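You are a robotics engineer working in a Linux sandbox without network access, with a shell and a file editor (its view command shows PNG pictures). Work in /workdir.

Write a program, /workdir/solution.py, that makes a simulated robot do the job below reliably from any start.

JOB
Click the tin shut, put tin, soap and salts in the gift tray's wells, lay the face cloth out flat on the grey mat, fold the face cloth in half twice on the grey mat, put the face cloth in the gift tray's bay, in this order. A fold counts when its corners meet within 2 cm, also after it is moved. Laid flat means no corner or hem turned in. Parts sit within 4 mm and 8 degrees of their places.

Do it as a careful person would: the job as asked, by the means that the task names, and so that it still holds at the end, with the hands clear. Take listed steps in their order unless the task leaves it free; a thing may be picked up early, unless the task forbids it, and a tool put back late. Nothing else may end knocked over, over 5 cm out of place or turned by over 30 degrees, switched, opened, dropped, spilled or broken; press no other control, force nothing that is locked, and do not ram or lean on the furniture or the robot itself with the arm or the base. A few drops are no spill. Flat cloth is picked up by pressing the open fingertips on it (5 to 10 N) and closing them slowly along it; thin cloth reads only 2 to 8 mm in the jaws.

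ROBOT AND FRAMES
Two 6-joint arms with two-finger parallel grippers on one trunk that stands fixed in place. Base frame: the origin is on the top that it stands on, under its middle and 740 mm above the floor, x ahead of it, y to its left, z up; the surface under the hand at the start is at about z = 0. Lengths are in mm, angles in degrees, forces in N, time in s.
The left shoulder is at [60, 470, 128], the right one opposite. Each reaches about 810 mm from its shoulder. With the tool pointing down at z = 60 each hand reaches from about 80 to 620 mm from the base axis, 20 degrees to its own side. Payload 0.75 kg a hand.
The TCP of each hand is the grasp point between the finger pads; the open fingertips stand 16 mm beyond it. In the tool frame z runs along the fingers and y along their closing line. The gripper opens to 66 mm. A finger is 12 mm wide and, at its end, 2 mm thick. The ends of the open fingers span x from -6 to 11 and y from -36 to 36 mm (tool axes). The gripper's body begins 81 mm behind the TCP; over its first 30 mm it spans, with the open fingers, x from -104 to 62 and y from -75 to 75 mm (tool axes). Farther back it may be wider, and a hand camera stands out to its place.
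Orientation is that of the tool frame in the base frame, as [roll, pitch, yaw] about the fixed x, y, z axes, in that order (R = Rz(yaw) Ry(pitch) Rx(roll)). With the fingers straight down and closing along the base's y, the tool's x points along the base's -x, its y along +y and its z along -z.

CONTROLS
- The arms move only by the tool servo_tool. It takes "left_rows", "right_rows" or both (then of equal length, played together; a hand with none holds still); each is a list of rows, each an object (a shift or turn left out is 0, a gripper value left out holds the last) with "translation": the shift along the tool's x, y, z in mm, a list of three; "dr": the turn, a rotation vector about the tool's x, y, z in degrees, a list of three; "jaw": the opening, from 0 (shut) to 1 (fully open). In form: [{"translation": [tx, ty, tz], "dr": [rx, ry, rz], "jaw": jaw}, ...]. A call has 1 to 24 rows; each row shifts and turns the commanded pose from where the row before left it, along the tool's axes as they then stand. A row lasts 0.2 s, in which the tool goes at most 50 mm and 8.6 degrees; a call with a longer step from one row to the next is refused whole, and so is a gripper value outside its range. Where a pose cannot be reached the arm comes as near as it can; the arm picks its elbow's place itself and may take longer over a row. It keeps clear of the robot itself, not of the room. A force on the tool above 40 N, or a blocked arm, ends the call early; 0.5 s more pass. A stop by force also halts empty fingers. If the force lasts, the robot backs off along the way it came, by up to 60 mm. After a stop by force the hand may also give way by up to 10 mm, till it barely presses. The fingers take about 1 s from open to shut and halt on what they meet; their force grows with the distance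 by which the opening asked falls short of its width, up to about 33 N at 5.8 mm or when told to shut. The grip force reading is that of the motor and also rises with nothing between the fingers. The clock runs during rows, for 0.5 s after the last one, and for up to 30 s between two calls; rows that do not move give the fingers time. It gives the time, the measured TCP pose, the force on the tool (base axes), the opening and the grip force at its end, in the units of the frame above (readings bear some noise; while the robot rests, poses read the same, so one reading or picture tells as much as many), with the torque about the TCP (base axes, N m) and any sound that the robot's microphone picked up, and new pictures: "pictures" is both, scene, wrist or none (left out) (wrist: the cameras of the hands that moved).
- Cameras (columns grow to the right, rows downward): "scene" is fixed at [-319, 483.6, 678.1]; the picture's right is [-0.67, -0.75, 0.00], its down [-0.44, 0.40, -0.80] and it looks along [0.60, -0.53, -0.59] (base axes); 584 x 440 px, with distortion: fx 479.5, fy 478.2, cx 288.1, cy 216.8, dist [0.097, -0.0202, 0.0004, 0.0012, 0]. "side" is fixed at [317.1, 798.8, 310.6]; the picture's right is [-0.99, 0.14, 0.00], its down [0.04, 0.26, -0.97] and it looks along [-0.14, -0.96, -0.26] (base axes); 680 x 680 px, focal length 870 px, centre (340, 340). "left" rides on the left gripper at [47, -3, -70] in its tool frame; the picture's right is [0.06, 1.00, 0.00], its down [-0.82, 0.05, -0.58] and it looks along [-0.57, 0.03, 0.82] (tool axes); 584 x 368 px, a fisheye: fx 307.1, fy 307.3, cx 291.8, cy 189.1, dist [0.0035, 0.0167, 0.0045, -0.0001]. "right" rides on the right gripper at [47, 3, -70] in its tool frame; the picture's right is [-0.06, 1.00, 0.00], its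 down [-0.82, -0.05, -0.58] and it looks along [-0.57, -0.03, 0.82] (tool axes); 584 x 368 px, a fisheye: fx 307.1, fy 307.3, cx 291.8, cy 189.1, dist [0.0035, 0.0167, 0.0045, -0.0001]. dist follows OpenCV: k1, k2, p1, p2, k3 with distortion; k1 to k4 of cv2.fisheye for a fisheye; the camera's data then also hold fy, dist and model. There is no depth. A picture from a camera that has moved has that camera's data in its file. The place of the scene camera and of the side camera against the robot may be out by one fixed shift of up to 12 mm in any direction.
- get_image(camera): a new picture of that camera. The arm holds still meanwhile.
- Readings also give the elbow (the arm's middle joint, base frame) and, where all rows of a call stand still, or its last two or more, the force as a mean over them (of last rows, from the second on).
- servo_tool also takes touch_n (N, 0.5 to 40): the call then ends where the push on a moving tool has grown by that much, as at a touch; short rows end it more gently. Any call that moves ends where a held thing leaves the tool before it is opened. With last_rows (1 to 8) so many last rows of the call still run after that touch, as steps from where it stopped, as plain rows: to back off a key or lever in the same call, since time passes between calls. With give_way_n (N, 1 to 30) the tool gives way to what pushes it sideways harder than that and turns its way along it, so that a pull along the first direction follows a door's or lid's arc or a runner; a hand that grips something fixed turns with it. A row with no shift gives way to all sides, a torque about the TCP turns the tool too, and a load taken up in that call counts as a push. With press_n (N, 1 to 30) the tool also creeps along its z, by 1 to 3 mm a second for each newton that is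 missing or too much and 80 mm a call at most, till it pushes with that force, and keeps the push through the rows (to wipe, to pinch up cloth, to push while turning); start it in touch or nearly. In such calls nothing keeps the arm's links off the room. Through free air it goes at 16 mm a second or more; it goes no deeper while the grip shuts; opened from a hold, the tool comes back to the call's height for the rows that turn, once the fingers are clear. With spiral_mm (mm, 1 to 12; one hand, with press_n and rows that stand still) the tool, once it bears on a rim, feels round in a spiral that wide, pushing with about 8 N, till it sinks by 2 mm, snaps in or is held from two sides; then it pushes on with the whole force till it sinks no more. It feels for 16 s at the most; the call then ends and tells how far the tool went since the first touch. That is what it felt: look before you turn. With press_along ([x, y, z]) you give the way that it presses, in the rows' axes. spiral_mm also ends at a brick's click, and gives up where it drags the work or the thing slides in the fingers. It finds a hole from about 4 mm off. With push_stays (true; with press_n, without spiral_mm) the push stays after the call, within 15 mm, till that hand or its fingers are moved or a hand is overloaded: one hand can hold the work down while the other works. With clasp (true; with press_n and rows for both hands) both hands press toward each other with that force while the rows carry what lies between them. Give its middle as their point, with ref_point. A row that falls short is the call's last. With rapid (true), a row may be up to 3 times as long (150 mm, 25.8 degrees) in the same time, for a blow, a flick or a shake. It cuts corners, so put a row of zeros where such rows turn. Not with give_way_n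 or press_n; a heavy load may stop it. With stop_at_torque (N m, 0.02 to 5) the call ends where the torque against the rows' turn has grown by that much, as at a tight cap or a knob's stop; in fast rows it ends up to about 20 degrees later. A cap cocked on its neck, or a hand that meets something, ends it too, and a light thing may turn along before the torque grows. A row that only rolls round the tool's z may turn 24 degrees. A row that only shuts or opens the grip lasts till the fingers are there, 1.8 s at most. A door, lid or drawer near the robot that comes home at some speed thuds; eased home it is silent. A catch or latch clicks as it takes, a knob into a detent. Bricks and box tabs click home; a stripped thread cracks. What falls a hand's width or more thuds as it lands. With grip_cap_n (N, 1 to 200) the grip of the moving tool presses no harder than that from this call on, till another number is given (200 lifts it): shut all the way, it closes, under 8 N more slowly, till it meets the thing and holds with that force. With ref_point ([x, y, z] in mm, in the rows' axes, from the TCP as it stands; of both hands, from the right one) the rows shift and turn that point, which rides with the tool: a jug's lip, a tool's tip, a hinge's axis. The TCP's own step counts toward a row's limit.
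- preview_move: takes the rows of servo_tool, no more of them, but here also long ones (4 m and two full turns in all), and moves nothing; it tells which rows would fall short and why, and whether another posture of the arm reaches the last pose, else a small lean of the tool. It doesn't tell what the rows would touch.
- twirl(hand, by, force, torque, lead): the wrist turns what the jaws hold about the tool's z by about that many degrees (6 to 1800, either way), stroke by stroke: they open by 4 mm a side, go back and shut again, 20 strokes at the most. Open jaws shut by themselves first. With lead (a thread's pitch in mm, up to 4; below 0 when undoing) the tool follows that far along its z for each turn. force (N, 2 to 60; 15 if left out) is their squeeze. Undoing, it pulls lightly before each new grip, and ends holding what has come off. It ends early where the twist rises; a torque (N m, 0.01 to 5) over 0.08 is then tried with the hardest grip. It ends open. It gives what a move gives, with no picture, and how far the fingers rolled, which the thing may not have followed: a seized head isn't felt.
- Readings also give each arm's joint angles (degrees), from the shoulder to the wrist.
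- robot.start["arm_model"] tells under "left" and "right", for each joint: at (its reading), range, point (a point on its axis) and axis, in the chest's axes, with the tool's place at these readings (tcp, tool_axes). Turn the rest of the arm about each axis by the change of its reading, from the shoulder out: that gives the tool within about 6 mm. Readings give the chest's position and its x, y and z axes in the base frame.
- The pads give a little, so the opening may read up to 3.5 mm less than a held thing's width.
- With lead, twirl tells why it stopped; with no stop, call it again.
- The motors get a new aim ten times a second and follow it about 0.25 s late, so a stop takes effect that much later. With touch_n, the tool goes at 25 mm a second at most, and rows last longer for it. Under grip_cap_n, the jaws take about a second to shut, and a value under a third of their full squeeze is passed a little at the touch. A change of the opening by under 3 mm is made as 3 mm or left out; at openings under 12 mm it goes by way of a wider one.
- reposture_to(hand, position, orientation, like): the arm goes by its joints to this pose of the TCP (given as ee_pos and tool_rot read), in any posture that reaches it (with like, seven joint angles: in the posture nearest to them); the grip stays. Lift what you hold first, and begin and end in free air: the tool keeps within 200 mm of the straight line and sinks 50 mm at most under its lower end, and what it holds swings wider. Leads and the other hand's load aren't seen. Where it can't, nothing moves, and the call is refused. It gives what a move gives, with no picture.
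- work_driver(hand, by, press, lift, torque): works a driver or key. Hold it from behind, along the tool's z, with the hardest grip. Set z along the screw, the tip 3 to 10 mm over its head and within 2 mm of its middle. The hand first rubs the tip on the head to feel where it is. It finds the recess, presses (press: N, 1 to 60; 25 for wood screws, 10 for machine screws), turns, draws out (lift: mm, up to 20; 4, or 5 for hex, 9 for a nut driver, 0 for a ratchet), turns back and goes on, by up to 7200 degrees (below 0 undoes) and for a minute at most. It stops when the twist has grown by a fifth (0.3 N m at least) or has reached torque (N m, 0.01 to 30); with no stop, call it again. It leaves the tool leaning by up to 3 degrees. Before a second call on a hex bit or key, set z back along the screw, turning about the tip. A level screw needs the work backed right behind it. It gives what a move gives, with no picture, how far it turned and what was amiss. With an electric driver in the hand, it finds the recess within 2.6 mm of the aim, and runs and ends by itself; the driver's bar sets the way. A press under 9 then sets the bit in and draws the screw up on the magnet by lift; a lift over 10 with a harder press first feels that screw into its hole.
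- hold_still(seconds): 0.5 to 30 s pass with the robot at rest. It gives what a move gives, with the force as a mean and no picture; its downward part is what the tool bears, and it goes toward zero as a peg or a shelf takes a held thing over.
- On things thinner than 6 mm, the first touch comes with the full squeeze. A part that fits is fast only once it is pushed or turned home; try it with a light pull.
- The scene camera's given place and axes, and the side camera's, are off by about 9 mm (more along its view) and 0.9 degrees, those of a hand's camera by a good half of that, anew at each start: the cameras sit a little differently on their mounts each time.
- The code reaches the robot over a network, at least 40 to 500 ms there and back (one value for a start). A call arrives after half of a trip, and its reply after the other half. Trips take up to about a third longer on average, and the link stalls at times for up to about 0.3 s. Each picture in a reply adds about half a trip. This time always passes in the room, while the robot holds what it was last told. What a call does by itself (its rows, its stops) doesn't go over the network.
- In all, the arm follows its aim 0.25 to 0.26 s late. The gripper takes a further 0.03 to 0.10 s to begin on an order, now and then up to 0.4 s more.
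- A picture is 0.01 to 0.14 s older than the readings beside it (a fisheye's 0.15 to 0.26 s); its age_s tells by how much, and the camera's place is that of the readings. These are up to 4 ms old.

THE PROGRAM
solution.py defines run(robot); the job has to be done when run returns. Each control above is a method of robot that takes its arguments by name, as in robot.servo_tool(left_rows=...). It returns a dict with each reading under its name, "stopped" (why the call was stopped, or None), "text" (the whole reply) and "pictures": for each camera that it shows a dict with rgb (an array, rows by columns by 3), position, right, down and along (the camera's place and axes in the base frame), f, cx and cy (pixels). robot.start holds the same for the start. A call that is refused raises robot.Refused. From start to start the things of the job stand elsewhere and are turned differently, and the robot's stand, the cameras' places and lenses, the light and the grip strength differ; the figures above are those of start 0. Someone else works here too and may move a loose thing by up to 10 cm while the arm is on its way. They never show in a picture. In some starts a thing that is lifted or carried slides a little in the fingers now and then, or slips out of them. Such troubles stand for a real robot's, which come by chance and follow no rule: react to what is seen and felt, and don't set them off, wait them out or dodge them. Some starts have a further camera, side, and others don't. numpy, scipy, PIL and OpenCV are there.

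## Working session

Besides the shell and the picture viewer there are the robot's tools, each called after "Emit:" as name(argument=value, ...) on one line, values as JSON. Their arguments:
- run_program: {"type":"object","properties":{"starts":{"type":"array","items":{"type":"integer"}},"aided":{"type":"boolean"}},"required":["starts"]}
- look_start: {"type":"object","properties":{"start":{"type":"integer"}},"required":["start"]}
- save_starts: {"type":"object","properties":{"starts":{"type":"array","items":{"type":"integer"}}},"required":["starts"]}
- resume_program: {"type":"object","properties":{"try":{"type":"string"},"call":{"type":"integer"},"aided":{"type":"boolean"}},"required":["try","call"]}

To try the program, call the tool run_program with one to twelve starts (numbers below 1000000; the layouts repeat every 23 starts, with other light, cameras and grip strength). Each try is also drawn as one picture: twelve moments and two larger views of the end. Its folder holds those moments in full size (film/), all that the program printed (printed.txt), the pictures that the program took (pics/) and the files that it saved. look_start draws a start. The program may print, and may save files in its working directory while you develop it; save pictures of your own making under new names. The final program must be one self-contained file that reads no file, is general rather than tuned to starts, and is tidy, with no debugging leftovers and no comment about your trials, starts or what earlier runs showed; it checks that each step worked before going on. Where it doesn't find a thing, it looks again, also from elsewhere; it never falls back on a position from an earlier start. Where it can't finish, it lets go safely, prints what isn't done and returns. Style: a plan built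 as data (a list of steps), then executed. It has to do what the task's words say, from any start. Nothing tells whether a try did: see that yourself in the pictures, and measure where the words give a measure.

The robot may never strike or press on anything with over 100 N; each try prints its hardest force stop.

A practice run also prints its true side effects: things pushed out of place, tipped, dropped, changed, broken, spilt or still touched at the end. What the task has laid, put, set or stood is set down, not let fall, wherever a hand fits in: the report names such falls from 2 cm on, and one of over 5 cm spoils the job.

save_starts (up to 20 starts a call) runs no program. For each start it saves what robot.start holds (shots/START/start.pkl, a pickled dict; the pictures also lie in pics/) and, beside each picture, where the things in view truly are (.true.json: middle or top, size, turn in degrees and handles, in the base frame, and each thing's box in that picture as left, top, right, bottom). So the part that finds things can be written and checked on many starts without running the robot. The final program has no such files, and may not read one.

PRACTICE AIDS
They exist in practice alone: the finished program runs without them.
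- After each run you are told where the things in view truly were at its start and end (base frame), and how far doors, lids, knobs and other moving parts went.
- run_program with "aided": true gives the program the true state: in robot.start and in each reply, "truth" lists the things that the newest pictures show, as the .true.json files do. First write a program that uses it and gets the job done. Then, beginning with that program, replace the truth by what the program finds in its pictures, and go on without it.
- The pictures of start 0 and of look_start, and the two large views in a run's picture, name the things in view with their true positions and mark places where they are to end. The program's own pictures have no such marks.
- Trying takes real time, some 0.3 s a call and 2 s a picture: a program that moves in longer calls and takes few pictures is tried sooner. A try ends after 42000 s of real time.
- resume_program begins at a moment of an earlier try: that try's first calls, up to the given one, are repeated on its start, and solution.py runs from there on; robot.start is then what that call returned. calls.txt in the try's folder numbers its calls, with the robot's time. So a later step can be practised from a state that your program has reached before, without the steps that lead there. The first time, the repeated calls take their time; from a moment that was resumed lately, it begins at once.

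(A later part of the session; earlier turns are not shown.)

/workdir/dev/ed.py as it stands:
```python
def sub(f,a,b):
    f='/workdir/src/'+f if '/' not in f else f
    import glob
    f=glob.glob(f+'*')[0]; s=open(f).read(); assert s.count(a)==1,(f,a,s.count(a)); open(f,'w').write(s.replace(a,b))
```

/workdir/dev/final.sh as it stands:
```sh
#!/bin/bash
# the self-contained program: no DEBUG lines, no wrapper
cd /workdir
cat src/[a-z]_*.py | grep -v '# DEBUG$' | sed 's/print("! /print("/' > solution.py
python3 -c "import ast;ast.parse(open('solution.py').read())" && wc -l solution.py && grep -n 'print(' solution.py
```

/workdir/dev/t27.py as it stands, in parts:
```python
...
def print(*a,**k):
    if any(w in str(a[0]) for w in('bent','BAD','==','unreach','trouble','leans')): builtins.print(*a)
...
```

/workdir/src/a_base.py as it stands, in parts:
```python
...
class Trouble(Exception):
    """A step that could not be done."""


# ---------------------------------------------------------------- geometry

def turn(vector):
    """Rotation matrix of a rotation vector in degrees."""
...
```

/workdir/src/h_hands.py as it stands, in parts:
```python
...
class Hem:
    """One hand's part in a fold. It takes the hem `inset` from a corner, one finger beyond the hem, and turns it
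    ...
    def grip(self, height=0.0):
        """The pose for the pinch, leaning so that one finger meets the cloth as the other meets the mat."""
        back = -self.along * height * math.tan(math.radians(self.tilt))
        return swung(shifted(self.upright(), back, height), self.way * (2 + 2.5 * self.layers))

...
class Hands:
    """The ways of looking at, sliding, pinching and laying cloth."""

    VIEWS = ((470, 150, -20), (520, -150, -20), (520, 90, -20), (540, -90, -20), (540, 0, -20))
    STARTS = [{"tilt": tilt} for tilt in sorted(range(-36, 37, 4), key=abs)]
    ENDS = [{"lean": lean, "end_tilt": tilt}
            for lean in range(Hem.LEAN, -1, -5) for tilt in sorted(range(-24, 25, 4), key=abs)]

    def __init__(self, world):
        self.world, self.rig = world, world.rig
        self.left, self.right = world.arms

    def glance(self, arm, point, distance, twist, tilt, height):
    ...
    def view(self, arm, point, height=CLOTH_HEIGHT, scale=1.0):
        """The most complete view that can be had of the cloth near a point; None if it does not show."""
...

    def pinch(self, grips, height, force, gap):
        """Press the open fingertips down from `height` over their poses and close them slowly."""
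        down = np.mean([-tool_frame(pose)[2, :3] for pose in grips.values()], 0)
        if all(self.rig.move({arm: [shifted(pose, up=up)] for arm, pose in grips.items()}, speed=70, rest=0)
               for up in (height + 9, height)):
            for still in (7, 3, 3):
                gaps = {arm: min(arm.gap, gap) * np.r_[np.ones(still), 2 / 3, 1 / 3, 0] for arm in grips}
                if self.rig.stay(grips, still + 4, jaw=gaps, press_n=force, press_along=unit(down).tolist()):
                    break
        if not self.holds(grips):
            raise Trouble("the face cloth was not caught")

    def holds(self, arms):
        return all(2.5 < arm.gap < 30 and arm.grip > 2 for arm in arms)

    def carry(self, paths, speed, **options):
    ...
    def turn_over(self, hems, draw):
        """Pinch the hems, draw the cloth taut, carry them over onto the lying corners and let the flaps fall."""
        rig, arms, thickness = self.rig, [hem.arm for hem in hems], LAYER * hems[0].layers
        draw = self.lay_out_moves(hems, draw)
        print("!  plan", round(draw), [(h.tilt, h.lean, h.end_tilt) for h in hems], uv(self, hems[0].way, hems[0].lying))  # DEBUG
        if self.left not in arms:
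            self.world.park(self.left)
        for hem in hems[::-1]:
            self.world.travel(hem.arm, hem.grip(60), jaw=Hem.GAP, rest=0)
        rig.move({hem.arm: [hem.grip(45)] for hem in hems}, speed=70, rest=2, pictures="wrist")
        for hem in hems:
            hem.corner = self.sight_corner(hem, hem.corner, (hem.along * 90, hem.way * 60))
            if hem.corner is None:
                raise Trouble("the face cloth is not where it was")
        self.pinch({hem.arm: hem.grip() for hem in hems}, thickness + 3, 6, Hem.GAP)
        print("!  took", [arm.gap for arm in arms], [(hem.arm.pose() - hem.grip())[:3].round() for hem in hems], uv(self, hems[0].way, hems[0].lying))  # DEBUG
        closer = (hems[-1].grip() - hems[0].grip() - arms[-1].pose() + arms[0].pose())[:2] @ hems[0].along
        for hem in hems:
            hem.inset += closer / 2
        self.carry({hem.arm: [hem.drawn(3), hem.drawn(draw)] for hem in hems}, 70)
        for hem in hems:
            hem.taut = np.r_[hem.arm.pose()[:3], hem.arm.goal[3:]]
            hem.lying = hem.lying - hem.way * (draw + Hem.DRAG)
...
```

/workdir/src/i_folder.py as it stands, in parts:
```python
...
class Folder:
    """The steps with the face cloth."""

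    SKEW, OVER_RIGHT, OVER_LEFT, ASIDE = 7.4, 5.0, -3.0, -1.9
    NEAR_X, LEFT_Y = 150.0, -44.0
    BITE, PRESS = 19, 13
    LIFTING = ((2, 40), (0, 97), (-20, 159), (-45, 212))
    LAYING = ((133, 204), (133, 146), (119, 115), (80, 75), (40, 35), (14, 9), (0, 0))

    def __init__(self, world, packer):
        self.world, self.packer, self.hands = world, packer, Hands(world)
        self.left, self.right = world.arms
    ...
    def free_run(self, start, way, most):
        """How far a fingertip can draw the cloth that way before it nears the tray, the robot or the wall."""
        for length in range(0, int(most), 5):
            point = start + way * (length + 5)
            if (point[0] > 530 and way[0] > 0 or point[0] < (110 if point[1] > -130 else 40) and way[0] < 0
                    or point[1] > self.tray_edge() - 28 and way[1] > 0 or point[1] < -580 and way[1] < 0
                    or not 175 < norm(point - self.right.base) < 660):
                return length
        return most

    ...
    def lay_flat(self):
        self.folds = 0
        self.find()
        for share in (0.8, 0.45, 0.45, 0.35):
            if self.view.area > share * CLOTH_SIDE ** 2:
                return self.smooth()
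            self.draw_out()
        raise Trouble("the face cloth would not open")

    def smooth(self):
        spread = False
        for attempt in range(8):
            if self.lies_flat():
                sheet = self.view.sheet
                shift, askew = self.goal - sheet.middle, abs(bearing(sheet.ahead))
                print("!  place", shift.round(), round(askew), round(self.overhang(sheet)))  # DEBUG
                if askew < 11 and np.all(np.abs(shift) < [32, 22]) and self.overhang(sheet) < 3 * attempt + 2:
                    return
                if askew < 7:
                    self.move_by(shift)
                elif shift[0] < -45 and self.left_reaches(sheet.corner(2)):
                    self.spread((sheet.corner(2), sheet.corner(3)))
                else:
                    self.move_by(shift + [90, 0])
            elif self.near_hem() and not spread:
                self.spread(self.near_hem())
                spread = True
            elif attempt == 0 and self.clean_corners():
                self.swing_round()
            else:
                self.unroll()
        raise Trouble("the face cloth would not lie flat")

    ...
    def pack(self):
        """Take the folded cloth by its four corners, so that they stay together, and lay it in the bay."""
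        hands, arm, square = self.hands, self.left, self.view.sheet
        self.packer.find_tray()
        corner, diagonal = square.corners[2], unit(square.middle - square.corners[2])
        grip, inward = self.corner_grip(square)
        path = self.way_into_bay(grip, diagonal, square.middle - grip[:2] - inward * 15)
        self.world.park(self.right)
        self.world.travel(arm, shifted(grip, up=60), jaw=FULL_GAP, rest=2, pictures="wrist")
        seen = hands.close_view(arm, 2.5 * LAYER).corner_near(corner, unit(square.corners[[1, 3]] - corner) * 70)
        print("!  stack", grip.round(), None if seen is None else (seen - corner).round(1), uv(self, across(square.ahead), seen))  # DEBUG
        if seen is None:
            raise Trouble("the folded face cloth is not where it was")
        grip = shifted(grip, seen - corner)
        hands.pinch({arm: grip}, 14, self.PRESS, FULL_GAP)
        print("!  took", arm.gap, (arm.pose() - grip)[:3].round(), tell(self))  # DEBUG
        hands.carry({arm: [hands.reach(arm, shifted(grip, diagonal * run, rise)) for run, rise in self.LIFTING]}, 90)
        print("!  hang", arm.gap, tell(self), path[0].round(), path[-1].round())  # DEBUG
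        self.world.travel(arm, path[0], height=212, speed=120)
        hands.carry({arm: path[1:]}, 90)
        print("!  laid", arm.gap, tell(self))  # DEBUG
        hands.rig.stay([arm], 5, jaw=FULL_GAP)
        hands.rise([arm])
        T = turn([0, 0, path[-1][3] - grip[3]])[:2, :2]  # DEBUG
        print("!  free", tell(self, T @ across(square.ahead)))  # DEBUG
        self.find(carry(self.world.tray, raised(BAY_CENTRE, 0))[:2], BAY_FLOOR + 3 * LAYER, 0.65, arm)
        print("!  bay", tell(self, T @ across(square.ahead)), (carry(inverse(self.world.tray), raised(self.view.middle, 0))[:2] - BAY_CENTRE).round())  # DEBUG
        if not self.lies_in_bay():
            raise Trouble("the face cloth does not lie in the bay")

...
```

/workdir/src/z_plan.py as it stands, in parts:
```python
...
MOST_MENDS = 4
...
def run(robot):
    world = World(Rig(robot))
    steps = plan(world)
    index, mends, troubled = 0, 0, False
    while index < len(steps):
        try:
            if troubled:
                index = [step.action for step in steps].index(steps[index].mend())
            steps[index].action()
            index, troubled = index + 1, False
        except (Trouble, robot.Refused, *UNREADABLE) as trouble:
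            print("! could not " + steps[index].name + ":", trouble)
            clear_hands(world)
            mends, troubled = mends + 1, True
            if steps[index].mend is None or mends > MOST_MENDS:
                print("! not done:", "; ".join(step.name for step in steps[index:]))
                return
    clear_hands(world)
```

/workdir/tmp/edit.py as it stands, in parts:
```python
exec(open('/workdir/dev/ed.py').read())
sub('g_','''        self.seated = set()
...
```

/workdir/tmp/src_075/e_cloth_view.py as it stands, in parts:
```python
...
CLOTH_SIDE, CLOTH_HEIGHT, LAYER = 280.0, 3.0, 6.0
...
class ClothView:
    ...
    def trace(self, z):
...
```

View /workdir/runs/078_start434/film.png

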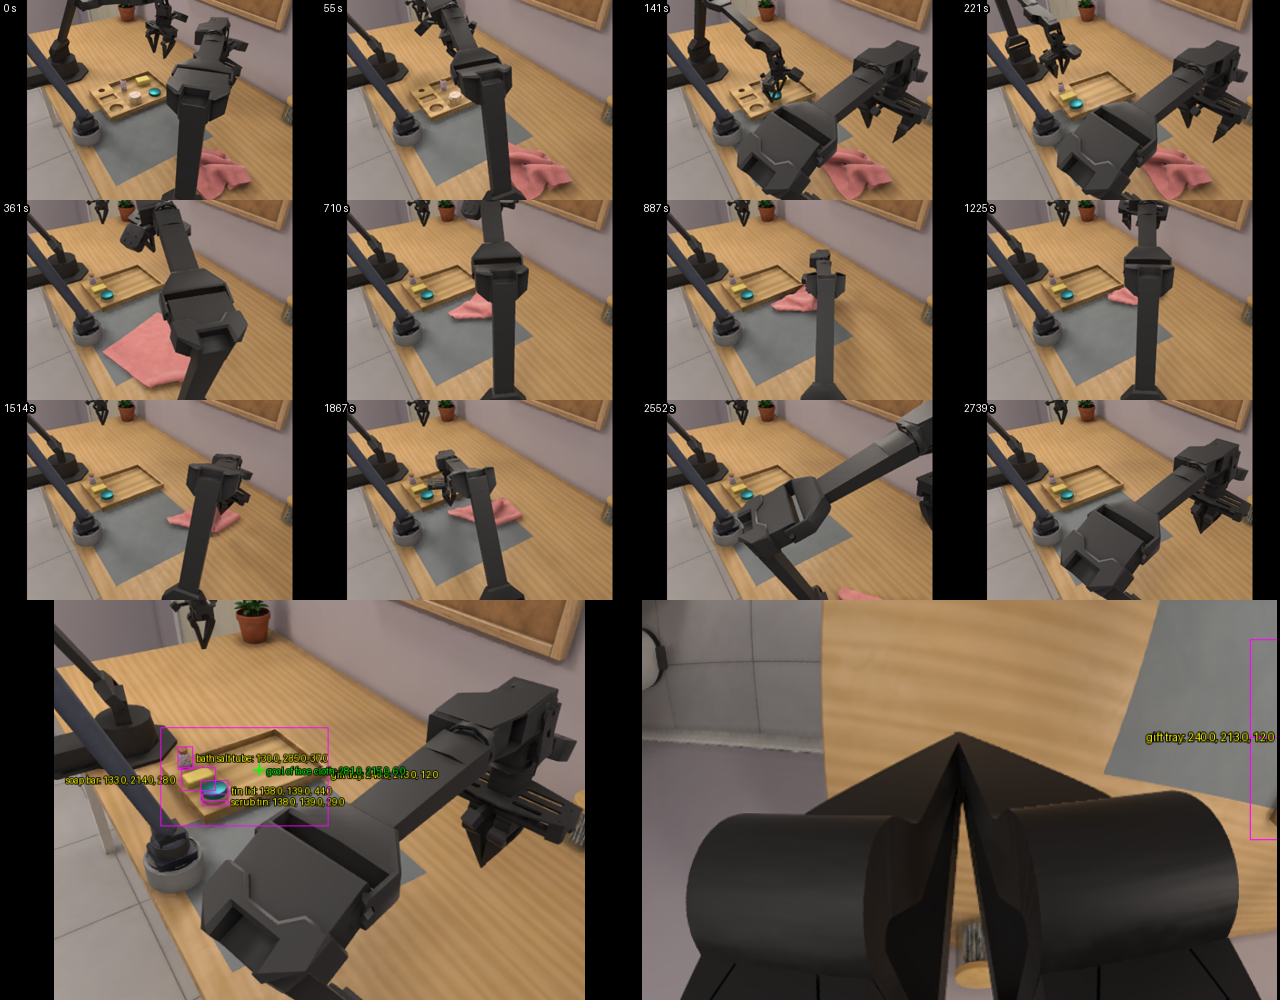

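```bash
cd /workdir; grep -E '^!|stop|heard|cloth \[' runs/078_start434/trace.txt | tail -22 | cut -c1-200; echo; for d in runs/06[89]_* runs/07[0146]_*; do n=$(grep -c '^!  sheet' $d/trace.txt); m=$(grep -c '^!  draw' $d/trace.txt); c=$(grep -c '^! could' $d/trace.txt); if [ $m -gt 0 -o $c -gt 0 ]; then echo $d sheets $n draws $m could $c; grep -E '^!  draw|^! could|^!  sheet' $d/trace.txt | cut -c1-90 | tr '\n' ';' | cut -c1-700; echo; fi; done
```

```text
#886 t2681.5 w3843 R [ 295.1 -549.9   12.4] F[ 6. -3. -3.] g0.0/0  stops so far: 1, the hardest at 58 N | stopped in row 12 (right hand): the force on the tool passed its limit at 58 N (the readings a
#887 t2682.8 w3844 R [ 292.4 -545.9   63.2] F[ 0.  0. -5.] g0.0/0  stops so far: 1, the hardest at 58 N
#888 t2688.4 w3847 R [ 448.8 -317.   332.5] F[-7. -4. -7.] g65.9/0  stops so far: 1, the hardest at 58 N
#889 t2690.5 w3849 R [ 490.4 -264.7  381.5] F[-10.  -7. -12.] g65.9/0 ['right'] stops so far: 1, the hardest at 58 N
#890 t2693.3 w3851 R [ 491.5 -265.   381.3] F[2. 1. 2.] g0.0/24 ['right'] stops so far: 1, the hardest at 58 N
#891 t2695.8 w3853 R [ 307.9 -367.1  389.1] F[4. 2. 5.] g65.9/0 ['right'] stops so far: 1, the hardest at 58 N
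#892 t2698.7 w3855 R [ 306.8 -368.2  388.7] F[2. 0. 1.] g0.0/20 ['right'] stops so far: 1, the hardest at 58 N
#893 t2701.5 w3857 R [230.1 -75.3 379.2] F[ -3. -10. -10.] g65.9/0 ['right'] stops so far: 1, the hardest at 58 N
#894 t2704.4 w3859 R [230.1 -74.7 379.8] F[-1. -6. -6.] g0.0/22 ['right'] stops so far: 1, the hardest at 58 N
#895 t2706.8 w3861 R [ 402.1 -195.1  381.5] F[-4. -4. -4.] g65.5/0 ['right'] stops so far: 1, the hardest at 58 N
#896 t2709.7 w3863 R [ 402.6 -194.9  381.6] F[-4. -4. -4.] g0.0/23 ['right'] stops so far: 1, the hardest at 58 N
#897 t2712.9 w3865 R [ 345.1 -552.6  379.7] F[-2.  2. -3.] g65.9/0 ['right'] stops so far: 1, the hardest at 58 N
#898 t2715.8 w3867 R [ 346.9 -553.7  379.9] F[ 2. -0.  4.] g0.0/21 ['right'] stops so far: 1, the hardest at 58 N
#899 t2720.5 w3870 R [ 268.2 -413.   241.3] F[6. 1. 4.] g0.0/21  stops so far: 1, the hardest at 58 N
#900 t2725.3 w3873 L [251.2 193.1 377.3] F[-3.  4. -7.] g65.7/0 ['left'] stops so far: 1, the hardest at 58 N
#901 t2728.1 w3875 L [251.4 192.1 377.5] F[-1.  2. -3.] g0.0/23 ['left'] stops so far: 1, the hardest at 58 N
#902 t2730.2 w3876 L [393.1 186.2 378.9] F[ 3. -3.  5.] g65.5/0 ['left'] stops so far: 1, the hardest at 58 N
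#903 t2733.0 w3878 L [392.9 185.7 378.9] F[-0.  1. -0.] g0.0/22 ['left'] stops so far: 1, the hardest at 58 N
! could not lay the face cloth out flat: the face cloth could not be found
#904 t2734.3 w3879 R [ 268.7 -415.8  239.1] F[4. 2. 3.] g0.0/21  stops so far: 1, the hardest at 58 N
#905 t2738.8 w3881 L [267.6 429.8 233.5] F[ 4. -2.  2.] g0.0/23  stops so far: 1, the hardest at 58 N
! not done: lay the face cloth out flat; fold the face cloth in half; fold the face cloth in half again; put the face cloth in the bay; have the gift tray where it stood; have the face cloth still fol

runs/068_start232 sheets 3 draws 1 could 0
!  sheet 0.56 [202. 284. 191. 305.] 91.5 True <0.57 [130 272 267 182]>;!  sheet 0.98 [278. 272. 278. 281.] 4.9 True <0.99 [276 277 273 265]>;!  draw [ 201. -140.] [-112.    3.];!  sheet 1.00 [277. 282. 278. 283.] 4.3 True <1.00 [274 272 277 271]>;

runs/068_start236 sheets 4 draws 1 could 0
!  sheet 0.62 [311. 286. 215. 154.] 57.6 True <0.66 [101 268 274 218]>;!  sheet 1.00 [280. 278. 286. 277.] 7.1 True <1.00 [271 270 277 270]>;!  draw [ 395. -184.] [ 56. -29.];!  sheet 0.97 [281. 277. 273. 276.] 4.3 True <1.00 [273 276 277 267]>;!  sheet 1.01 [283. 279. 284. 282.] 3.1 True <1.00 [275 277 278 277]>;

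runs/068_start238 sheets 2 draws 0 could 1
!  sheet 0.71 [264. 285. 281. 182.] 28.8 True <0.73 [120 271 273 275]>;!  sheet 0.97 [275. 276. 275. 276.] 4.2 True <1.00 [274 275 276 276]>;! could not fold the face cloth in half: the first fold's corners do not meet;

runs/068_start244 sheets 11 draws 15 could 1
!  sheet 0.64 [283. 289. 229. 170.] 55.0 True <0.66 [117 265 275 227]>;!  sheet 0.98 [273. 279. 282. 279.] 24.2 True <1.00 [275 271 274 274]>;!  draw [ 281. -275.] [ 31. -56.];!  draw [166. -66.] [-49.  87.];!  sheet 0.99 [282. 281. 280. 276.] 20.8 True <1.00 [274 275 277 274]>;!  draw [ 273. -248.] [ 55. -96.];!  draw [171. -71.] [-52.  91.];!  sheet 0.99 [281. 281. 280. 274.] 18.6 True <1.00 [274 274 278 275]>;!  draw [ 194. -237.] [ -5. -88.];!  draw [205. -79.] [  5. 100.];!  sheet 1.00 [282. 283. 282. 277.] 19.8 True <1.00 [271 275 278 276]>;!  draw [ 209. -226.] [   5. -105.];!  draw [203. -81.] [ -5. 105.];!  sheet 1.00 [282. 282. 282. 277.] 19.2 True <1.00 [272 276 278 276]>;!  draw 

runs/069_start254 sheets 5 draws 3 could 0
!  sheet 0.66 [286. 290. 281. 153.] 29.7 True <0.67 [108 271 271 273]>;!  sheet 1.01 [283. 279. 282. 281.] 10.1 False <1.00 [275 275 277 277]>;!  draw [ 356. -168.] [ 99. -30.];!  sheet 0.99 [278. 280. 276. 280.] 5.9 True <1.00 [273 276 278 270]>;!  draw [ 205. -134.] [-94.  16.];!  sheet 1.01 [281. 281. 282. 281.] 10.5 False <1.00 [273 272 278 277]>;!  draw [ 118. -131.] [-30.   1.];!  sheet 1.01 [278. 283. 283. 282.] 5.6 False <1.00 [273 272 278 276]>;

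runs/069_start255 sheets 3 draws 1 could 0
!  sheet 0.56 [206. 278. 189. 316.] 99.9 True <0.59 [134 272 266 183]>;!  sheet 0.97 [279. 271. 274. 279.] 5.0 True <0.99 [276 276 274 263]>;!  draw [ 200. -139.] [-109.    1.];!  sheet 0.98 [275. 279. 277. 279.] 3.6 True <1.00 [273 272 276 271]>;

runs/069_start257 sheets 4 draws 2 could 0
!  sheet 0.58 [196. 284. 221. 204.] 15.3 True <0.61 [104 263 273 167]>;!  sheet 0.93 [274. 279. 275. 271.] 48.0 True <0.97 [254 276 275 208]>;!  draw [ 229. -253.] [-38. -98.];!  draw [300. -67.] [ 50. 131.];!  sheet 0.97 [276. 277. 278. 273.] 4.1 True <1.00 [271 275 275 273]>;!  sheet 0.98 [273. 280. 278. 280.] 4.7 True <1.00 [274 274 276 277]>;

runs/069_start258 sheets 36 draws 57 could 5
!  sheet 0.61 [299. 292. 212. 165.] 69.1 True <0.61 [ 98 265 273 208]>;!  sheet 1.00 [283. 279. 282. 279.] 6.5 True <1.00 [271 273 275 271]>;!  draw [ 395. -131.] [ 56. -29.];!  sheet 0.99 [280. 281. 277. 279.] 4.7 True <1.00 [275 276 276 268]>;!  sheet 1.02 [284. 280. 282. 283.] 3.6 True <1.00 [277 276 275 277]>;! could not fold the face cloth in half again: the face cloth slipped from the fingers;!  sheet 0.28 [150. 143. 154. 148.] 10.4 True <4:22 al[-12   6   6   0] ac[10 -1  0 -8] z[;!  sheet 0.28 [156. 143. 151. 146.] 11.3 True <4:21 al[-8  6  6 -4] ac[13 -3 -2 -7] z[20 1;!  draw [328. -51.] [ 201. -101.];!  draw [402. -83.] [-264.  132.];!  sheet 0.28 [151. 146. 151. 147.] 10.6 True <4

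runs/069_start259 sheets 4 draws 1 could 0
!  sheet 0.64 [305. 288. 223. 153.] 53.7 True <0.66 [102 269 274 223]>;!  sheet 0.96 [268. 279. 282. 271.] 4.5 True <0.99 [271 261 277 274]>;!  draw [ 384. -193.] [ 95. -69.];!  sheet 0.97 [279. 275. 273. 274.] 4.0 True <1.00 [274 275 275 270]>;!  sheet 1.00 [279. 278. 280. 283.] 4.2 True <1.00 [276 275 276 276]>;

runs/070_start272 sheets 3 draws 1 could 0
!  sheet 0.72 [261. 287. 280. 193.] 33.0 True <0.74 [125 271 274 275]>;!  sheet 0.98 [276. 277. 278. 279.] 3.7 True <1.00 [276 275 277 277]>;!  draw [ 115. -153.] [-68.  -4.];!  sheet 0.98 [271. 279. 279. 280.] 6.1 True <0.99 [274 269 266 276]>;

runs/071_start278 sheets 3 draws 1 could 0
!  sheet 0.56 [196. 283. 190. 321.] 101.1 True <0.58 [130 272 268 183]>;!  sheet 0.97 [277. 272. 277. 282.] 6.0 True <0.98 [274 277 274 266]>;!  draw [ 202. -140.] [-111.    1.];!  sheet 0.99 [277. 279. 280. 278.] 3.5 True <1.00 [274 273 276 271]>;

runs/071_start295 sheets 3 draws 1 could 0
!  sheet 0.74 [263. 287. 281. 195.] 32.3 True <0.75 [128 271 275 275]>;!  sheet 1.00 [278. 279. 282. 282.] 4.1 True <1.00 [275 275 278 278]>;!  draw [ 110. -152.] [-65.  -2.];!  sheet 1.00 [275. 282. 282. 283.] 7.6 True <1.00 [275 269 270 276]>;

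runs/071_start305 sheets 4 draws 3 could 0
!  sheet 0.64 [308. 292. 218. 159.] 58.8 True <0.66 [103 268 275 221]>;!  sheet 0.95 [268. 271. 276. 281.] 9.1 True <0.97 [272 266 269 268]>;!  draw [ 167. -315.] [-5. -8.];!  draw [317. -84.] [52. 79.];!  sheet 0.97 [282. 273. 278. 272.] 4.7 True <0.97 [268 274 275 263]>;!  draw [ 173. -146.] [-85. -16.];!  sheet 0.98 [270. 275. 282. 285.] 8.3 True <0.98 [274 267 270 271]>;

runs/074_start382 sheets 5 draws 3 could 0
!  sheet 0.63 [296. 290. 218. 159.] 56.6 True <0.64 [107 266 275 219]>;!  sheet 0.80 [248. 289. 289. 217.] 27.2 True <0.80 [146 269 279 278]>;!  draw [ 262. -225.] [ 171. -200.];!  draw [ 258. -211.] [-146.  171.];!  sheet 1.00 [274. 284. 284. 280.] 5.6 True <1.00 [272 270 278 275]>;!  draw [ 352. -127.] [104.  17.];!  sheet 1.00 [277. 283. 283. 278.] 3.3 True <1.00 [273 274 278 275]>;!  sheet 1.00 [282. 280. 278. 281.] 2.7 True <1.00 [277 276 277 277]>;

runs/074_start389 sheets 3 draws 1 could 0
!  sheet 0.73 [250. 286. 282. 205.] 32.0 True <0.74 [125 268 274 274]>;!  sheet 0.99 [277. 278. 279. 280.] 4.2 True <1.00 [275 275 278 277]>;!  draw [ 113. -157.] [-70.  -9.];!  sheet 0.97 [274. 278. 274. 279.] 5.8 True <0.99 [274 268 265 274]>;

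runs/074_start390 sheets 3 draws 1 could 0
!  sheet 0.66 [292. 234. 259. 218.] 55.5 True <0.67 [202 273 267 165]>;!  sheet 0.98 [278. 274. 279. 281.] 4.2 True <0.99 [277 277 274 265]>;!  draw [ 209. -186.] [-121.  -11.];!  sheet 1.00 [277. 282. 282. 282.] 4.3 True <1.00 [275 271 276 272]>;

runs/076_start405 sheets 3 draws 1 could 0
!  sheet 0.60 [302. 291. 205. 153.] 55.4 True <0.62 [ 98 266 274 207]>;!  sheet 0.94 [269. 272. 273. 280.] 9.4 True <0.96 [273 265 270 261]>;!  draw [190. -83.] [-34.  70.];!  sheet 0.99 [282. 275. 282. 278.] 7.1 True <0.99 [271 277 275 264]>;

runs/076_start410 sheets 3 draws 1 could 0
!  sheet 0.73 [266. 289. 277. 193.] 33.0 True <0.75 [128 270 274 275]>;!  sheet 0.98 [274. 277. 279. 280.] 4.2 True <1.00 [275 275 277 277]>;!  draw [ 113. -158.] [-66.  -9.];!  sheet 0.99 [275. 278. 281. 283.] 4.0 True <1.00 [275 269 267 277]>;

runs/076_start411 sheets 4 draws 1 could 0
!  sheet 0.60 [261. 289. 220. 170.] 46.2 True <0.62 [102 263 273 197]>;!  sheet 0.99 [283. 279. 281. 274.] 5.3 True <1.00 [272 273 277 273]>;!  draw [ 392. -137.] [ 55. -30.];!  sheet 0.98 [279. 280. 275. 277.] 3.4 True <1.00 [274 276 277 271]>;!  sheet 1.01 [282. 279. 281. 282.] 3.2 True <1.00 [276 277 277 277]>;

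runs/076_start412 sheets 3 draws 1 could 0
!  sheet 0.73 [254. 287. 281. 201.] 32.7 True <0.74 [126 269 273 274]>;!  sheet 0.99 [275. 277. 281. 281.] 3.3 True <1.00 [275 274 277 276]>;!  draw [ 110. -160.] [-68. -12.];!  sheet 0.99 [274. 281. 282. 282.] 6.5 False <0.99 [274 269 265 274]>;

runs/076_start413 sheets 3 draws 1 could 0
!  sheet 0.67 [292. 237. 254. 216.] 48.8 True <0.67 [193 271 267 170]>;!  sheet 0.99 [279. 275. 279. 281.] 5.5 True <0.99 [277 276 274 265]>;!  draw [ 208. -187.] [-122.  -11.];!  sheet 1.00 [279. 282. 279. 280.] 4.6 True <1.00 [275 271 276 273]>;
```

```bash
cd /workdir; cat src/e_cloth_view.py
```

```text
# ---------------------------------------------------------------- the cloth in pictures

CLOTH_SIDE, CLOTH_HEIGHT, LAYER = 280.0, 3.0, 6.0


def fit_line(points):
    """A point on the best line, its direction (first point to last) and the points' scatter."""
    middle = points.mean(0)
    _, spread, axes = np.linalg.svd(points - middle, full_matrices=False)
    return middle, axes[0] * np.sign(axes[0] @ (points[-1] - points[0])), spread[1] / math.sqrt(len(points))


def meeting(point_a, way_a, point_b, way_b):
    return point_a + way_a * ((point_b - point_a) @ across(way_b)) / (way_a @ across(way_b) + 1e-9)


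class Corner:
    """A corner of the cloth's outline; `flaw` is small for a true corner that lies flat."""

    def __init__(self, point, inward, angle, flaw):
        self.point, self.inward, self.angle, self.flaw = point, inward, angle, flaw

    def inside(self, depth):
        return self.point + depth * heading(self.inward)


def outside_polygon(points, polygon):
    """How far each point lies outside a polygon; below 0 inside it."""
    polygon = np.asarray(polygon, np.float32)
    return np.array([-cv2.pointPolygonTest(polygon, (float(x), float(y)), True) for x, y in points])


class Sheet:
    """The four-sided figure that fits an outline where it is `shown`. Its corners: far right, far left, near left,
    near right."""

    def __init__(self, outline, shown=slice(None)):
        corners = cv2.boxPoints(cv2.minAreaRect(outline.astype(np.float32))).astype(float)
        corners = np.array(sorted(corners, key=lambda corner: (bearing(corner - corners.mean(0)) + 90) % 360))
        for reach in (16, 6, 4):
            lines = [self.edge(outline[shown], a, b, reach) for a, b in zip(corners, np.roll(corners, -1, 0))]
            corners = np.array([meeting(*lines[k - 1], *lines[k]) for k in range(4)])
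        self.corners, self.middle = corners, corners.mean(0)
        self.sides = norm(np.roll(corners, -1, 0) - corners)
        self.ahead = unit(corners[0] + corners[1] - corners[2] - corners[3])
        self.size = np.array([self.sides[1::2].mean(), self.sides[::2].mean()])
        self.misfit = max(np.abs(outside_polygon(outline[shown], corners)).max(initial=0),
                          outside_polygon(corners, outline).max() - 2)

    @staticmethod
    def edge(outline, start, end, reach):
        way = unit(end - start)
        share = (outline - start) @ way / norm(end - start)
        near = (np.abs((outline - start) @ across(way)) < reach) & (np.abs(share - 0.5) < 0.44)
        return fit_line(outline[near][np.argsort(share[near])])[:2] if near.sum() > 12 else (start, way)

    def corner(self, index):
        return Corner(self.corners[index], bearing(self.middle - self.corners[index]), 90.0, 0.0)


class ClothView:
    """The cloth's outline on the table, anticlockwise in steps of 2 mm, from one picture."""

    STEP = 2.0

    def __init__(self, camera, z=CLOTH_HEIGHT, surely=False):
        self.camera, self.clear = camera, clear_mask(camera.rgb, 3, surely)
        self.outline, self.open = np.zeros((0, 2)), np.zeros(0, bool)
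        red, green, blue = np.moveaxis(cv2.GaussianBlur(camera.rgb, (0, 0), 0.8).astype(int), -1, 0)
        pink, glare = cloth_mask(camera.rgb), (red > 240) & (blue > 185) & (green - blue < 24)
        labels, _ = ndimage.label(pink | glare)
        patches = []
        for label in np.flatnonzero(np.bincount(labels[pink], minlength=1) > 300):
            pixels = np.argwhere(pink & (labels == label))[:, ::-1]
            middle = camera.on_plane(pixels.mean(0), z)
            if -120 < middle[0] < 620 and abs(middle[1]) < 750:
                patches.append((labels == label) & hull_mask(pixels, pink.shape))
        self.mask = ndimage.binary_fill_holes(max(patches, key=np.sum)) if patches else None
        if patches:
            self.trace(z)

    def trace(self, z):
        fine = cv2.resize(cv2.GaussianBlur(self.mask.astype(np.float32), (0, 0), 0.6), None, fx=3, fy=3)
        contours, _ = cv2.findContours((fine > 0.5).astype(np.uint8), cv2.RETR_EXTERNAL, cv2.CHAIN_APPROX_NONE)
        pixels = ndimage.gaussian_filter1d((max(contours, key=len)[:, 0] - 1) / 3, 2, axis=0, mode="wrap")
        points = self.camera.on_plane(pixels, z)[:, :2]
        free = sample(self.clear.astype(np.uint8), pixels, 0) > 0
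        if cv2.contourArea(points.astype(np.float32), True) < 0:
            points, free = points[::-1], free[::-1]
        along = np.r_[0, np.cumsum(np.minimum(norm(np.diff(points, axis=0)), 10))]
        marks = np.arange(0, along[-1], self.STEP)
        self.outline = np.stack([np.interp(marks, along, values) for values in points.T], -1)
        self.open = np.interp(marks, along, free) > 0.99

    @property
    def whole(self):
        return len(self.open) > 0 and self.open.mean() > 0.99

    @property
    def sheet(self):
        return Sheet(self.outline, ndimage.minimum_filter1d(self.open, 11, mode="wrap"))

    @property
    def area(self):
        return cv2.contourArea(self.outline.astype(np.float32)) if len(self.outline) else 0.0

    @property
    def middle(self):
        moments = cv2.moments(self.outline.astype(np.float32))
        return np.array([moments["m10"], moments["m01"]]) / moments["m00"]

    def front(self, way, depth):
        """The point `depth` inside the outline, straight that way from its middle."""
        ray = self.middle + np.outer(np.arange(0, 260, 2.0), way)
        return ray[max(np.flatnonzero(outside_polygon(ray, self.outline) < -depth), default=0)]

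    def corner_near(self, corner, legs, reach=45.0):
        """The corner expected near that point, whose two edges run about along `legs`; None if it does not show."""
        if not len(self.outline):
            return None
        normals = across(unit(np.roll(self.outline, -2, 0) - np.roll(self.outline, 2, 0)))
        ways = unit(legs)
        edges = [self.outline[self.open & (normals @ other > 0.85)] for other in ways[::-1]]
        shifts = np.arange(-reach, reach + 1, 3.0)
        best = (0.0, None)
        for angle in range(-16, 17, 2):
            axes = ways @ turn([0, 0, angle])[:2, :2].T
            votes = []
            for edge, order, length in zip(edges, (1, -1), norm(legs)):
                along, off = ((edge - corner) @ np.linalg.inv(axes[::order])).T
                within = (along > shifts[:, None] + 12) & (along < shifts[:, None] + length)
                votes.append(within @ np.exp(-((off[:, None] - shifts) / 3) ** 2))
            score = votes[0] * votes[1].T
            if score.max() > best[0]:
                best = (score.max(), corner + shifts[list(np.unravel_index(score.argmax(), score.shape))] @ axes, axes)
        if best[0] < 40:
            return None
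        _, corner, axes = best
        lines = []
        for edge, way, length in zip(edges, axes, norm(legs)):
            along = (edge - corner) @ way
            near = (np.abs((edge - corner) @ across(way)) < 4) & (along > 0) & (along < length)
            points = edge[near][np.argsort(along[near])]
            lines.append(fit_line(points)[:2] if np.ptp(along[near]) > 35 else (points.mean(0), way))
        return meeting(*lines[0], *lines[1])

    def full_square(self):
        """The corners of the square that the cloth would cover if it lay open."""
        best = (-1.0, None)
        for angle in range(90):
            axes = np.array([heading(angle), heading(angle + 90)])
            local = self.outline @ axes.T
            ends = np.array([np.percentile(local, 2, 0) + CLOTH_SIDE / 2, np.percentile(local, 98, 0) - CLOTH_SIDE / 2])
            for x, y in np.ndindex(2, 2):
                centre = np.array([ends[x, 0], ends[y, 1]])
                score = np.exp(-(outside_box(local, centre, (CLOTH_SIDE, CLOTH_SIDE)) / 4) ** 2).sum()
                if score > best[0]:
                    best = (score, box_corners(centre, (CLOTH_SIDE, CLOTH_SIDE)) @ axes)
        return best[1]

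    def corners(self, leg=34):
        """The outline's sharp corners, the best first."""
        count, far, near = len(self.outline), round(leg / self.STEP), 3
        if count < 4 * far:
            return []
        before, after = (unit(np.roll(self.outline, shift, 0) - self.outline) for shift in (7, -7))
        bend = np.where((across(after) * before).sum(1) > 0, (before * after).sum(1), -1)
        found = []
        for index in np.flatnonzero((bend > -0.62) & (bend == ndimage.maximum_filter1d(bend, 13, mode="wrap"))):
            legs = [(index + way * np.arange(near, far + 1)) % count for way in (-1, 1)]
            if not self.open[(index + np.arange(-10, 11)) % count].all():
                continue
            legs = [leg[np.logical_and.accumulate(self.open[leg])] for leg in legs]
            (point_a, way_a, scatter_a), (point_b, way_b, scatter_b) = (fit_line(self.outline[leg]) for leg in legs)
            point = meeting(point_a, way_a, point_b, way_b)
            angle = math.degrees(math.acos(np.clip(way_a @ way_b, -1, 1)))
            flaw = abs(angle - 90) / 10 + scatter_a + scatter_b + norm(self.outline - point).min() / 2
            found.append(Corner(point, bearing(way_a + way_b), angle, flaw))
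        return sorted(found, key=lambda corner: corner.flaw)
```

```bash
cd /workdir; python3 - <<'E'
import glob,re,numpy as np
for run in (68,69,70,71,74,76,78):
    f1,f2,pk=[],[],[]
    for d in sorted(glob.glob('runs/%03d_*'%run)):
        for l in open(d+'/trace.txt'):
            if l.startswith('!  took ['):
                g=[float(x) for x in re.findall(r'[\d.]+',l.split(']')[0])]
                (f1 if len(g)==2 else f2).extend(g)
            elif l.startswith('!  took'): pk.append(float(l.split()[2]))
    print(run,'f1',sorted(f1)[:4],'f2',sorted(f2),'pack',sorted(pk))
E
```

```text
68 f1 [3.7, 3.8, 3.8, 3.8] f2 [6.5, 7.0, 7.5, 7.7, 7.7, 7.9, 8.0, 8.1, 8.1, 8.3, 8.6, 11.1] pack [9.8, 10.5, 11.2, 11.6, 11.9, 12.1, 12.1, 12.6, 12.7, 12.9, 14.6, 16.5]
69 f1 [3.8, 4.0, 4.0, 4.0] f2 [7.6, 7.8, 7.8, 8.0, 8.2, 8.8, 8.9, 9.0, 9.4, 9.6, 10.1, 10.9] pack [9.5, 10.4, 10.5, 10.9, 11.5, 12.4, 12.4, 13.9, 14.6, 15.0, 17.2]
70 f1 [3.8, 3.8, 3.9, 4.0] f2 [6.9, 7.2, 7.6, 7.7, 8.0, 8.3, 8.6, 9.1, 9.9, 10.1, 10.2, 10.8] pack [9.9, 11.2, 11.8, 11.9, 12.2, 12.8, 12.9, 13.4, 13.5, 14.0, 14.3, 14.5]
71 f1 [3.8, 3.8, 3.8, 4.1] f2 [6.8, 7.6, 7.8, 8.0, 8.2, 8.4, 8.4, 8.7, 9.4, 9.5, 9.6, 10.4] pack [10.1, 10.5, 11.2, 11.5, 13.1, 13.1, 13.2, 14.0, 14.4, 14.4, 14.8, 15.4]
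74 f1 [3.8, 4.0, 4.0, 4.1] f2 [6.6, 7.4, 7.7, 7.8, 8.2, 8.3, 8.4, 8.7, 9.3, 10.1, 10.8, 10.9] pack [10.8, 10.9, 11.0, 11.6, 11.7, 12.0, 12.0, 12.2, 12.6, 12.7, 13.3, 13.4]
76 f1 [3.7, 3.9, 4.0, 4.1] f2 [6.2, 7.1, 7.5, 7.5, 7.9, 8.1, 8.2, 8.5, 9.0, 9.3, 10.0, 10.6] pack [9.8, 10.0, 10.2, 10.7, 11.2, 11.9, 12.2, 12.4, 13.7, 14.9, 15.9, 15.9]
78 f1 [4.0, 4.0, 4.0, 4.1] f2 [2.7, 3.2, 3.2, 3.4, 3.7, 3.8, 3.8, 4.0, 4.1, 4.2, 4.5, 6.7] pack [10.8, 11.4]
```

```bash
cd /workdir; python3 - <<'E'
exec(open('/workdir/dev/ed.py').read())
sub('a_','''    """A step that could not be done."""
''','''    """A step that could not be done."""


class DeadEnd(Trouble):
    """A trouble that another try would not mend."""
''')
sub('h_','''    def pinch(self, grips, height, force, gap):
        """Press the open fingertips down from `height` over their poses and close them slowly."""''',
'''    def pinch(self, grips, layers, height, force, gap):
        """Press the open fingertips down from `height` over their poses and close them slowly on all the layers."""''')
sub('h_','''        if not self.holds(grips):
            raise Trouble("the face cloth was not caught")

    def holds(self, arms):
        return all(2.5 < arm.gap < 30 and arm.grip > 2 for arm in arms)
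''','''        if not self.holds(grips, layers):
            raise Trouble("the face cloth was not caught in all its layers")

    def holds(self, arms, layers=1):
        return all(self.LEAST_GAP[layers] < arm.gap < 30 and arm.grip > 2 for arm in arms)
''')
sub('h_','''    STARTS = [''','''    LEAST_GAP = {1: 2.5, 2: 5.2, 4: 7.5}  # by the number of layers in the jaws
    STARTS = [''')
sub('h_','''self.pinch({hem.arm: hem.grip() for hem in hems}, thickness + 3, 6, Hem.GAP)''','''self.pinch({hem.arm: hem.grip() for hem in hems}, layers, LAYER * layers + 3, 6, Hem.GAP)''')
sub('h_','''rig, arms, thickness = self.rig, [hem.arm for hem in hems], LAYER * hems[0].layers''','''rig, arms, layers = self.rig, [hem.arm for hem in hems], hems[0].layers''')
sub('i_','hands.pinch({arm: grip}, 14,','hands.pinch({arm: grip}, 4, 14,')
sub('i_','7.4, 5.0, -3.0, -1.9','7.8, 5.5, -2.5, -2.1')
sub('i_','point[1] < -580','point[1] < -490')
sub('i_','before it nears the tray, the robot or the wall','before it nears the tray, the robot or the table\'s ends')
sub('i_','raise Trouble("the face cloth would not open")','raise DeadEnd("the face cloth would not open")')
sub('i_','''        spread = False
        for attempt in range(8):
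''','''        spread, areas = False, []
        for attempt in range(8):
            areas.append(self.view.area / CLOTH_SIDE ** 2)
            if attempt >= 4 and areas[-1] < min(areas[-4] + 0.04, 0.7):
                raise DeadEnd("the face cloth would not open")
''')
sub('z_','if steps[index].mend is None or mends > MOST_MENDS:','if steps[index].mend is None or mends > MOST_MENDS or isinstance(trouble, DeadEnd):')
E
awk 'length>120' src/*.py | grep -v DEBUG; for d in runs/06[89]_* runs/07[0146]_*; do grep -n -B3 -A2 'stopped in row' $d/trace.txt | grep -v '^[0-9]*-   ' | cut -c1-230 | sed "s|^|${d:5} |" | grep -E 'stopped|!'; done | head -50; grep -l -i "force" runs/07[235]_*/printed.txt | head
```

```text
068_start230 307-!  stack [ 159. -118.    0.  -91.   13.   -8.] [-3.5 -0.8] -13,4,22 -3,0,15 -2,10,10 -5,-1,6
068_start230 310:#169 t427.7 w1310 L [ 152.6 -126.5   24.7] F[-1.  2.  3.] g21.4/5  stopped in row 9 (left hand): the held thing left the tool; the commanded pose is now the measured one
068_start232 287-!  corner [-2.9 -2. ]
068_start232 290:#159 t369.2 w955 R [ 189.3 -256.    19.4] F[0. 3. 1.] g48.1/0  stops so far: 1, the hardest at 48 N | stopped in row 8 (right hand): the force on the tool passed its limit at 48 N (the readings are from after the stop); the co
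068_start248 261-!  corner [0.8 8.2]
068_start248 264:#149 t384.8 w978 R [ 186.1 -262.9   18.2] F[-1.  1.  1.] g30.6/2  stops so far: 1, the hardest at 49 N | stopped in row 8 (right hand): the force on the tool passed its limit at 49 N (the readings are from after the stop); the
069_start253 325-!  stack [ 165. -106.    0.  -91.   13.   -4.] [-2.1 -2.2] -18,-2,21 -3,-3,16 -11,1,9 -15,-6,5
069_start253 328:#186 t454.5 w1239 L [ 158.4 -118.7   25.1] F[-0.  4.  3.] g20.7/5  stopped in row 9 (left hand): the held thing left the tool; the commanded pose is now the measured one
070_start267 341-!  stack [164. -85.   0. -90.  13.   0.] [-4.7 -0.4] -18,23,30 0,8,16 1,11,10 -6,2,4
070_start267 344:#193 t458.8 w1197 L [166.4 -93.1  25.5] F[0. 2. 3.] g19.8/5  stopped in row 9 (left hand): the held thing left the tool; the commanded pose is now the measured one
070_start271 270-!  corner [-2.6 -3. ]
070_start271 273:#147 t348.0 w734 R [ 189.1 -275.5   17.9] F[-1. -1.  2.] g48.4/0  stops so far: 1, the hardest at 47 N | stopped in row 8 (right hand): the force on the tool passed its limit at 47 N (the readings are from after the stop); the
070_start280 234-!  corner [-2.5  0.9]
070_start280 237:#132 t387.4 w710 L [353.3 -53.1  26.3] F[-2.  1.  3.] g18.0/1 R [ 350.8 -266.8   21.4] F[1. 1. 7.] g19.7/2  stopped in row 9 (left hand): the held thing left the tool; the commanded pose is now the measured one
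071_start279 111:#58 t147.8 w244 L [241.2 202.1  73.5] F[ 0. -0.  0.] g0.0/14 ['left'] stopped in row 8 (left hand): the held thing left the tool; the commanded pose is now the measured one
071_start279 222-!  corner [-4.4 -0.3]
071_start279 225:#124 t309.6 w547 L [349.8 -52.4  22.6] F[ 2. -3.  3.] g19.2/0 R [ 345.2 -279.2   18.3] F[-1. -0.  5.] g18.6/1  stopped in row 9 (right hand): the held thing left the tool; the commanded pose is now the measured one
071_start279 317-!  stack [ 157. -103.    0.  -89.   13.   -4.] [-4.9 -1.7] -12,-2,21 1,-3,16 1,-1,10 -5,-8,7
071_start279 320:#175 t409.7 w919 L [152.1 -99.4  25.2] F[  2. -14.   6.] g20.4/6  stopped in row 9 (left hand): the held thing left the tool; the commanded pose is now the measured one
071_start291 124:#66 t160.3 w279 L [211.8 161.7  60.4] F[ 0. -2.  1.] g0.0/22  stopped in row 13 (left hand): the held thing left the tool; the commanded pose is now the measured one
071_start304 338-!  stack [ 171. -106.    0.  -91.   13.   -4.] [-4.  -1.9] -12,10,23 1,7,16 2,11,10 -4,2,6
071_start304 341:#195 t452.9 w999 L [ 174.4 -113.6   27.9] F[-2.  7.  2.] g21.3/5  stopped in row 9 (left hand): the held thing left the tool; the commanded pose is now the measured one
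074_start371 305-!  stack [ 172.  -76.    0. -109.   12.   -4.] [-6.2  1. ] -12,7,27 0,1,16 -2,1,10 -6,-7,7
074_start371 308:#171 t359.5 w614 L [169.9 -70.8  24.8] F[1. 2. 5.] g20.7/7  stopped in row 9 (left hand): the held thing left the tool; the commanded pose is now the measured one
076_start409 76:#39 t118.6 w126 L [305.  137.3  60.5] F[-1.  0.  3.] g0.0/0  heard: snap | stops so far: 1, the hardest at 44 N | stopped in row 5 (left hand): the force on the tool passed its limit at 44 N (the readings are from after the sto
076_start411 347-!  stack [ 171. -105.    0.  -93.   13.   -5.] [-2.7  2.3] -7,6,25 1,0,16 4,3,10 -2,-6,6
076_start411 350:#191 t547.0 w731 L [ 175.9 -102.7   21.1] F[0. 4. 4.] g20.4/4  stopped in row 9 (left hand): the held thing left the tool; the commanded pose is now the measured one
076_start413 222-!  corner [-2.5  6.8]
076_start413 225:#126 t317.6 w323 L [341.1 -64.7  16.9] F[-0.  0.  2.] g19.4/0 R [ 353.3 -271.1   17.3] F[-1. -1.  6.] g18.6/1  stopped in row 9 (right hand): the held thing left the tool; the commanded pose is now the measured one
```

```bash
cd /workdir; dev/final.sh; python3 -m pyflakes solution.py 2>&1 | head; cp solution.py tmp/final_079.py; rm -rf tmp/src_079; cp -r src tmp/src_079; cat tmp/r73.py | head -5; cat dev/ends.py | cut -c1-200 | head
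```

```text
2224 solution.py
2218:            print("could not " + steps[index].name + ":", trouble)
2222:                print("not done:", "; ".join(step.name for step in steps[index:]))
python3.13: No module named pyflakes
R=[
(346,(256,136,88),(148,73),(149,146,88),(152,216),[[245,198,30],[244,210,18],[244,200,12],[244,194,9]],(293,126)),
(347,(286,260,31),(173,317),(238,355,32),(297,390),[[233,244,29],[225,252,21],[230,255,15],[230,241,9]],(316,218)),
(348,(250,194,-96),(363,251),(355,177,-96),(347,108),[[172,266,31],[155,276,19],[162,273,13],[155,257,10]],(208,190)),
(353,(261,56,40),(141,95),(199,144,40),(252,186),[[212,18,45],[202,21,27],[206,30,21],[210,16,16]],(295,8)),
# unaided end states: start -> (cloth middle, own corners)
ENDS={72:{
20:((286,124),[[236,190,40],[228,202,32],[234,202,24],[228,192,9]]),
21:((222,246),[[150,296,33],[146,304,18],[157,311,14],[156,300,10]]),
22:((241,197),[[161,218,30],[146,217,20],[149,215,14],[156,207,9]]),
322:((302,203),[[285,288,35],[288,297,19],[294,295,12],[288,288,9]]),
326:((161,207),[[97,262,42],[91,270,28],[101,273,20],[97,257,19]]),
306:((259,223),[[197,281,30],[184,288,16],[194,291,12],[197,280,9]]),
308:((228,244),[[237,330,28],[245,338,20],[244,330,14],[236,328,10]]),
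311:((183,190),[[117,246,30],[103,254,19],[113,256,15],[119,252,9]]),
```

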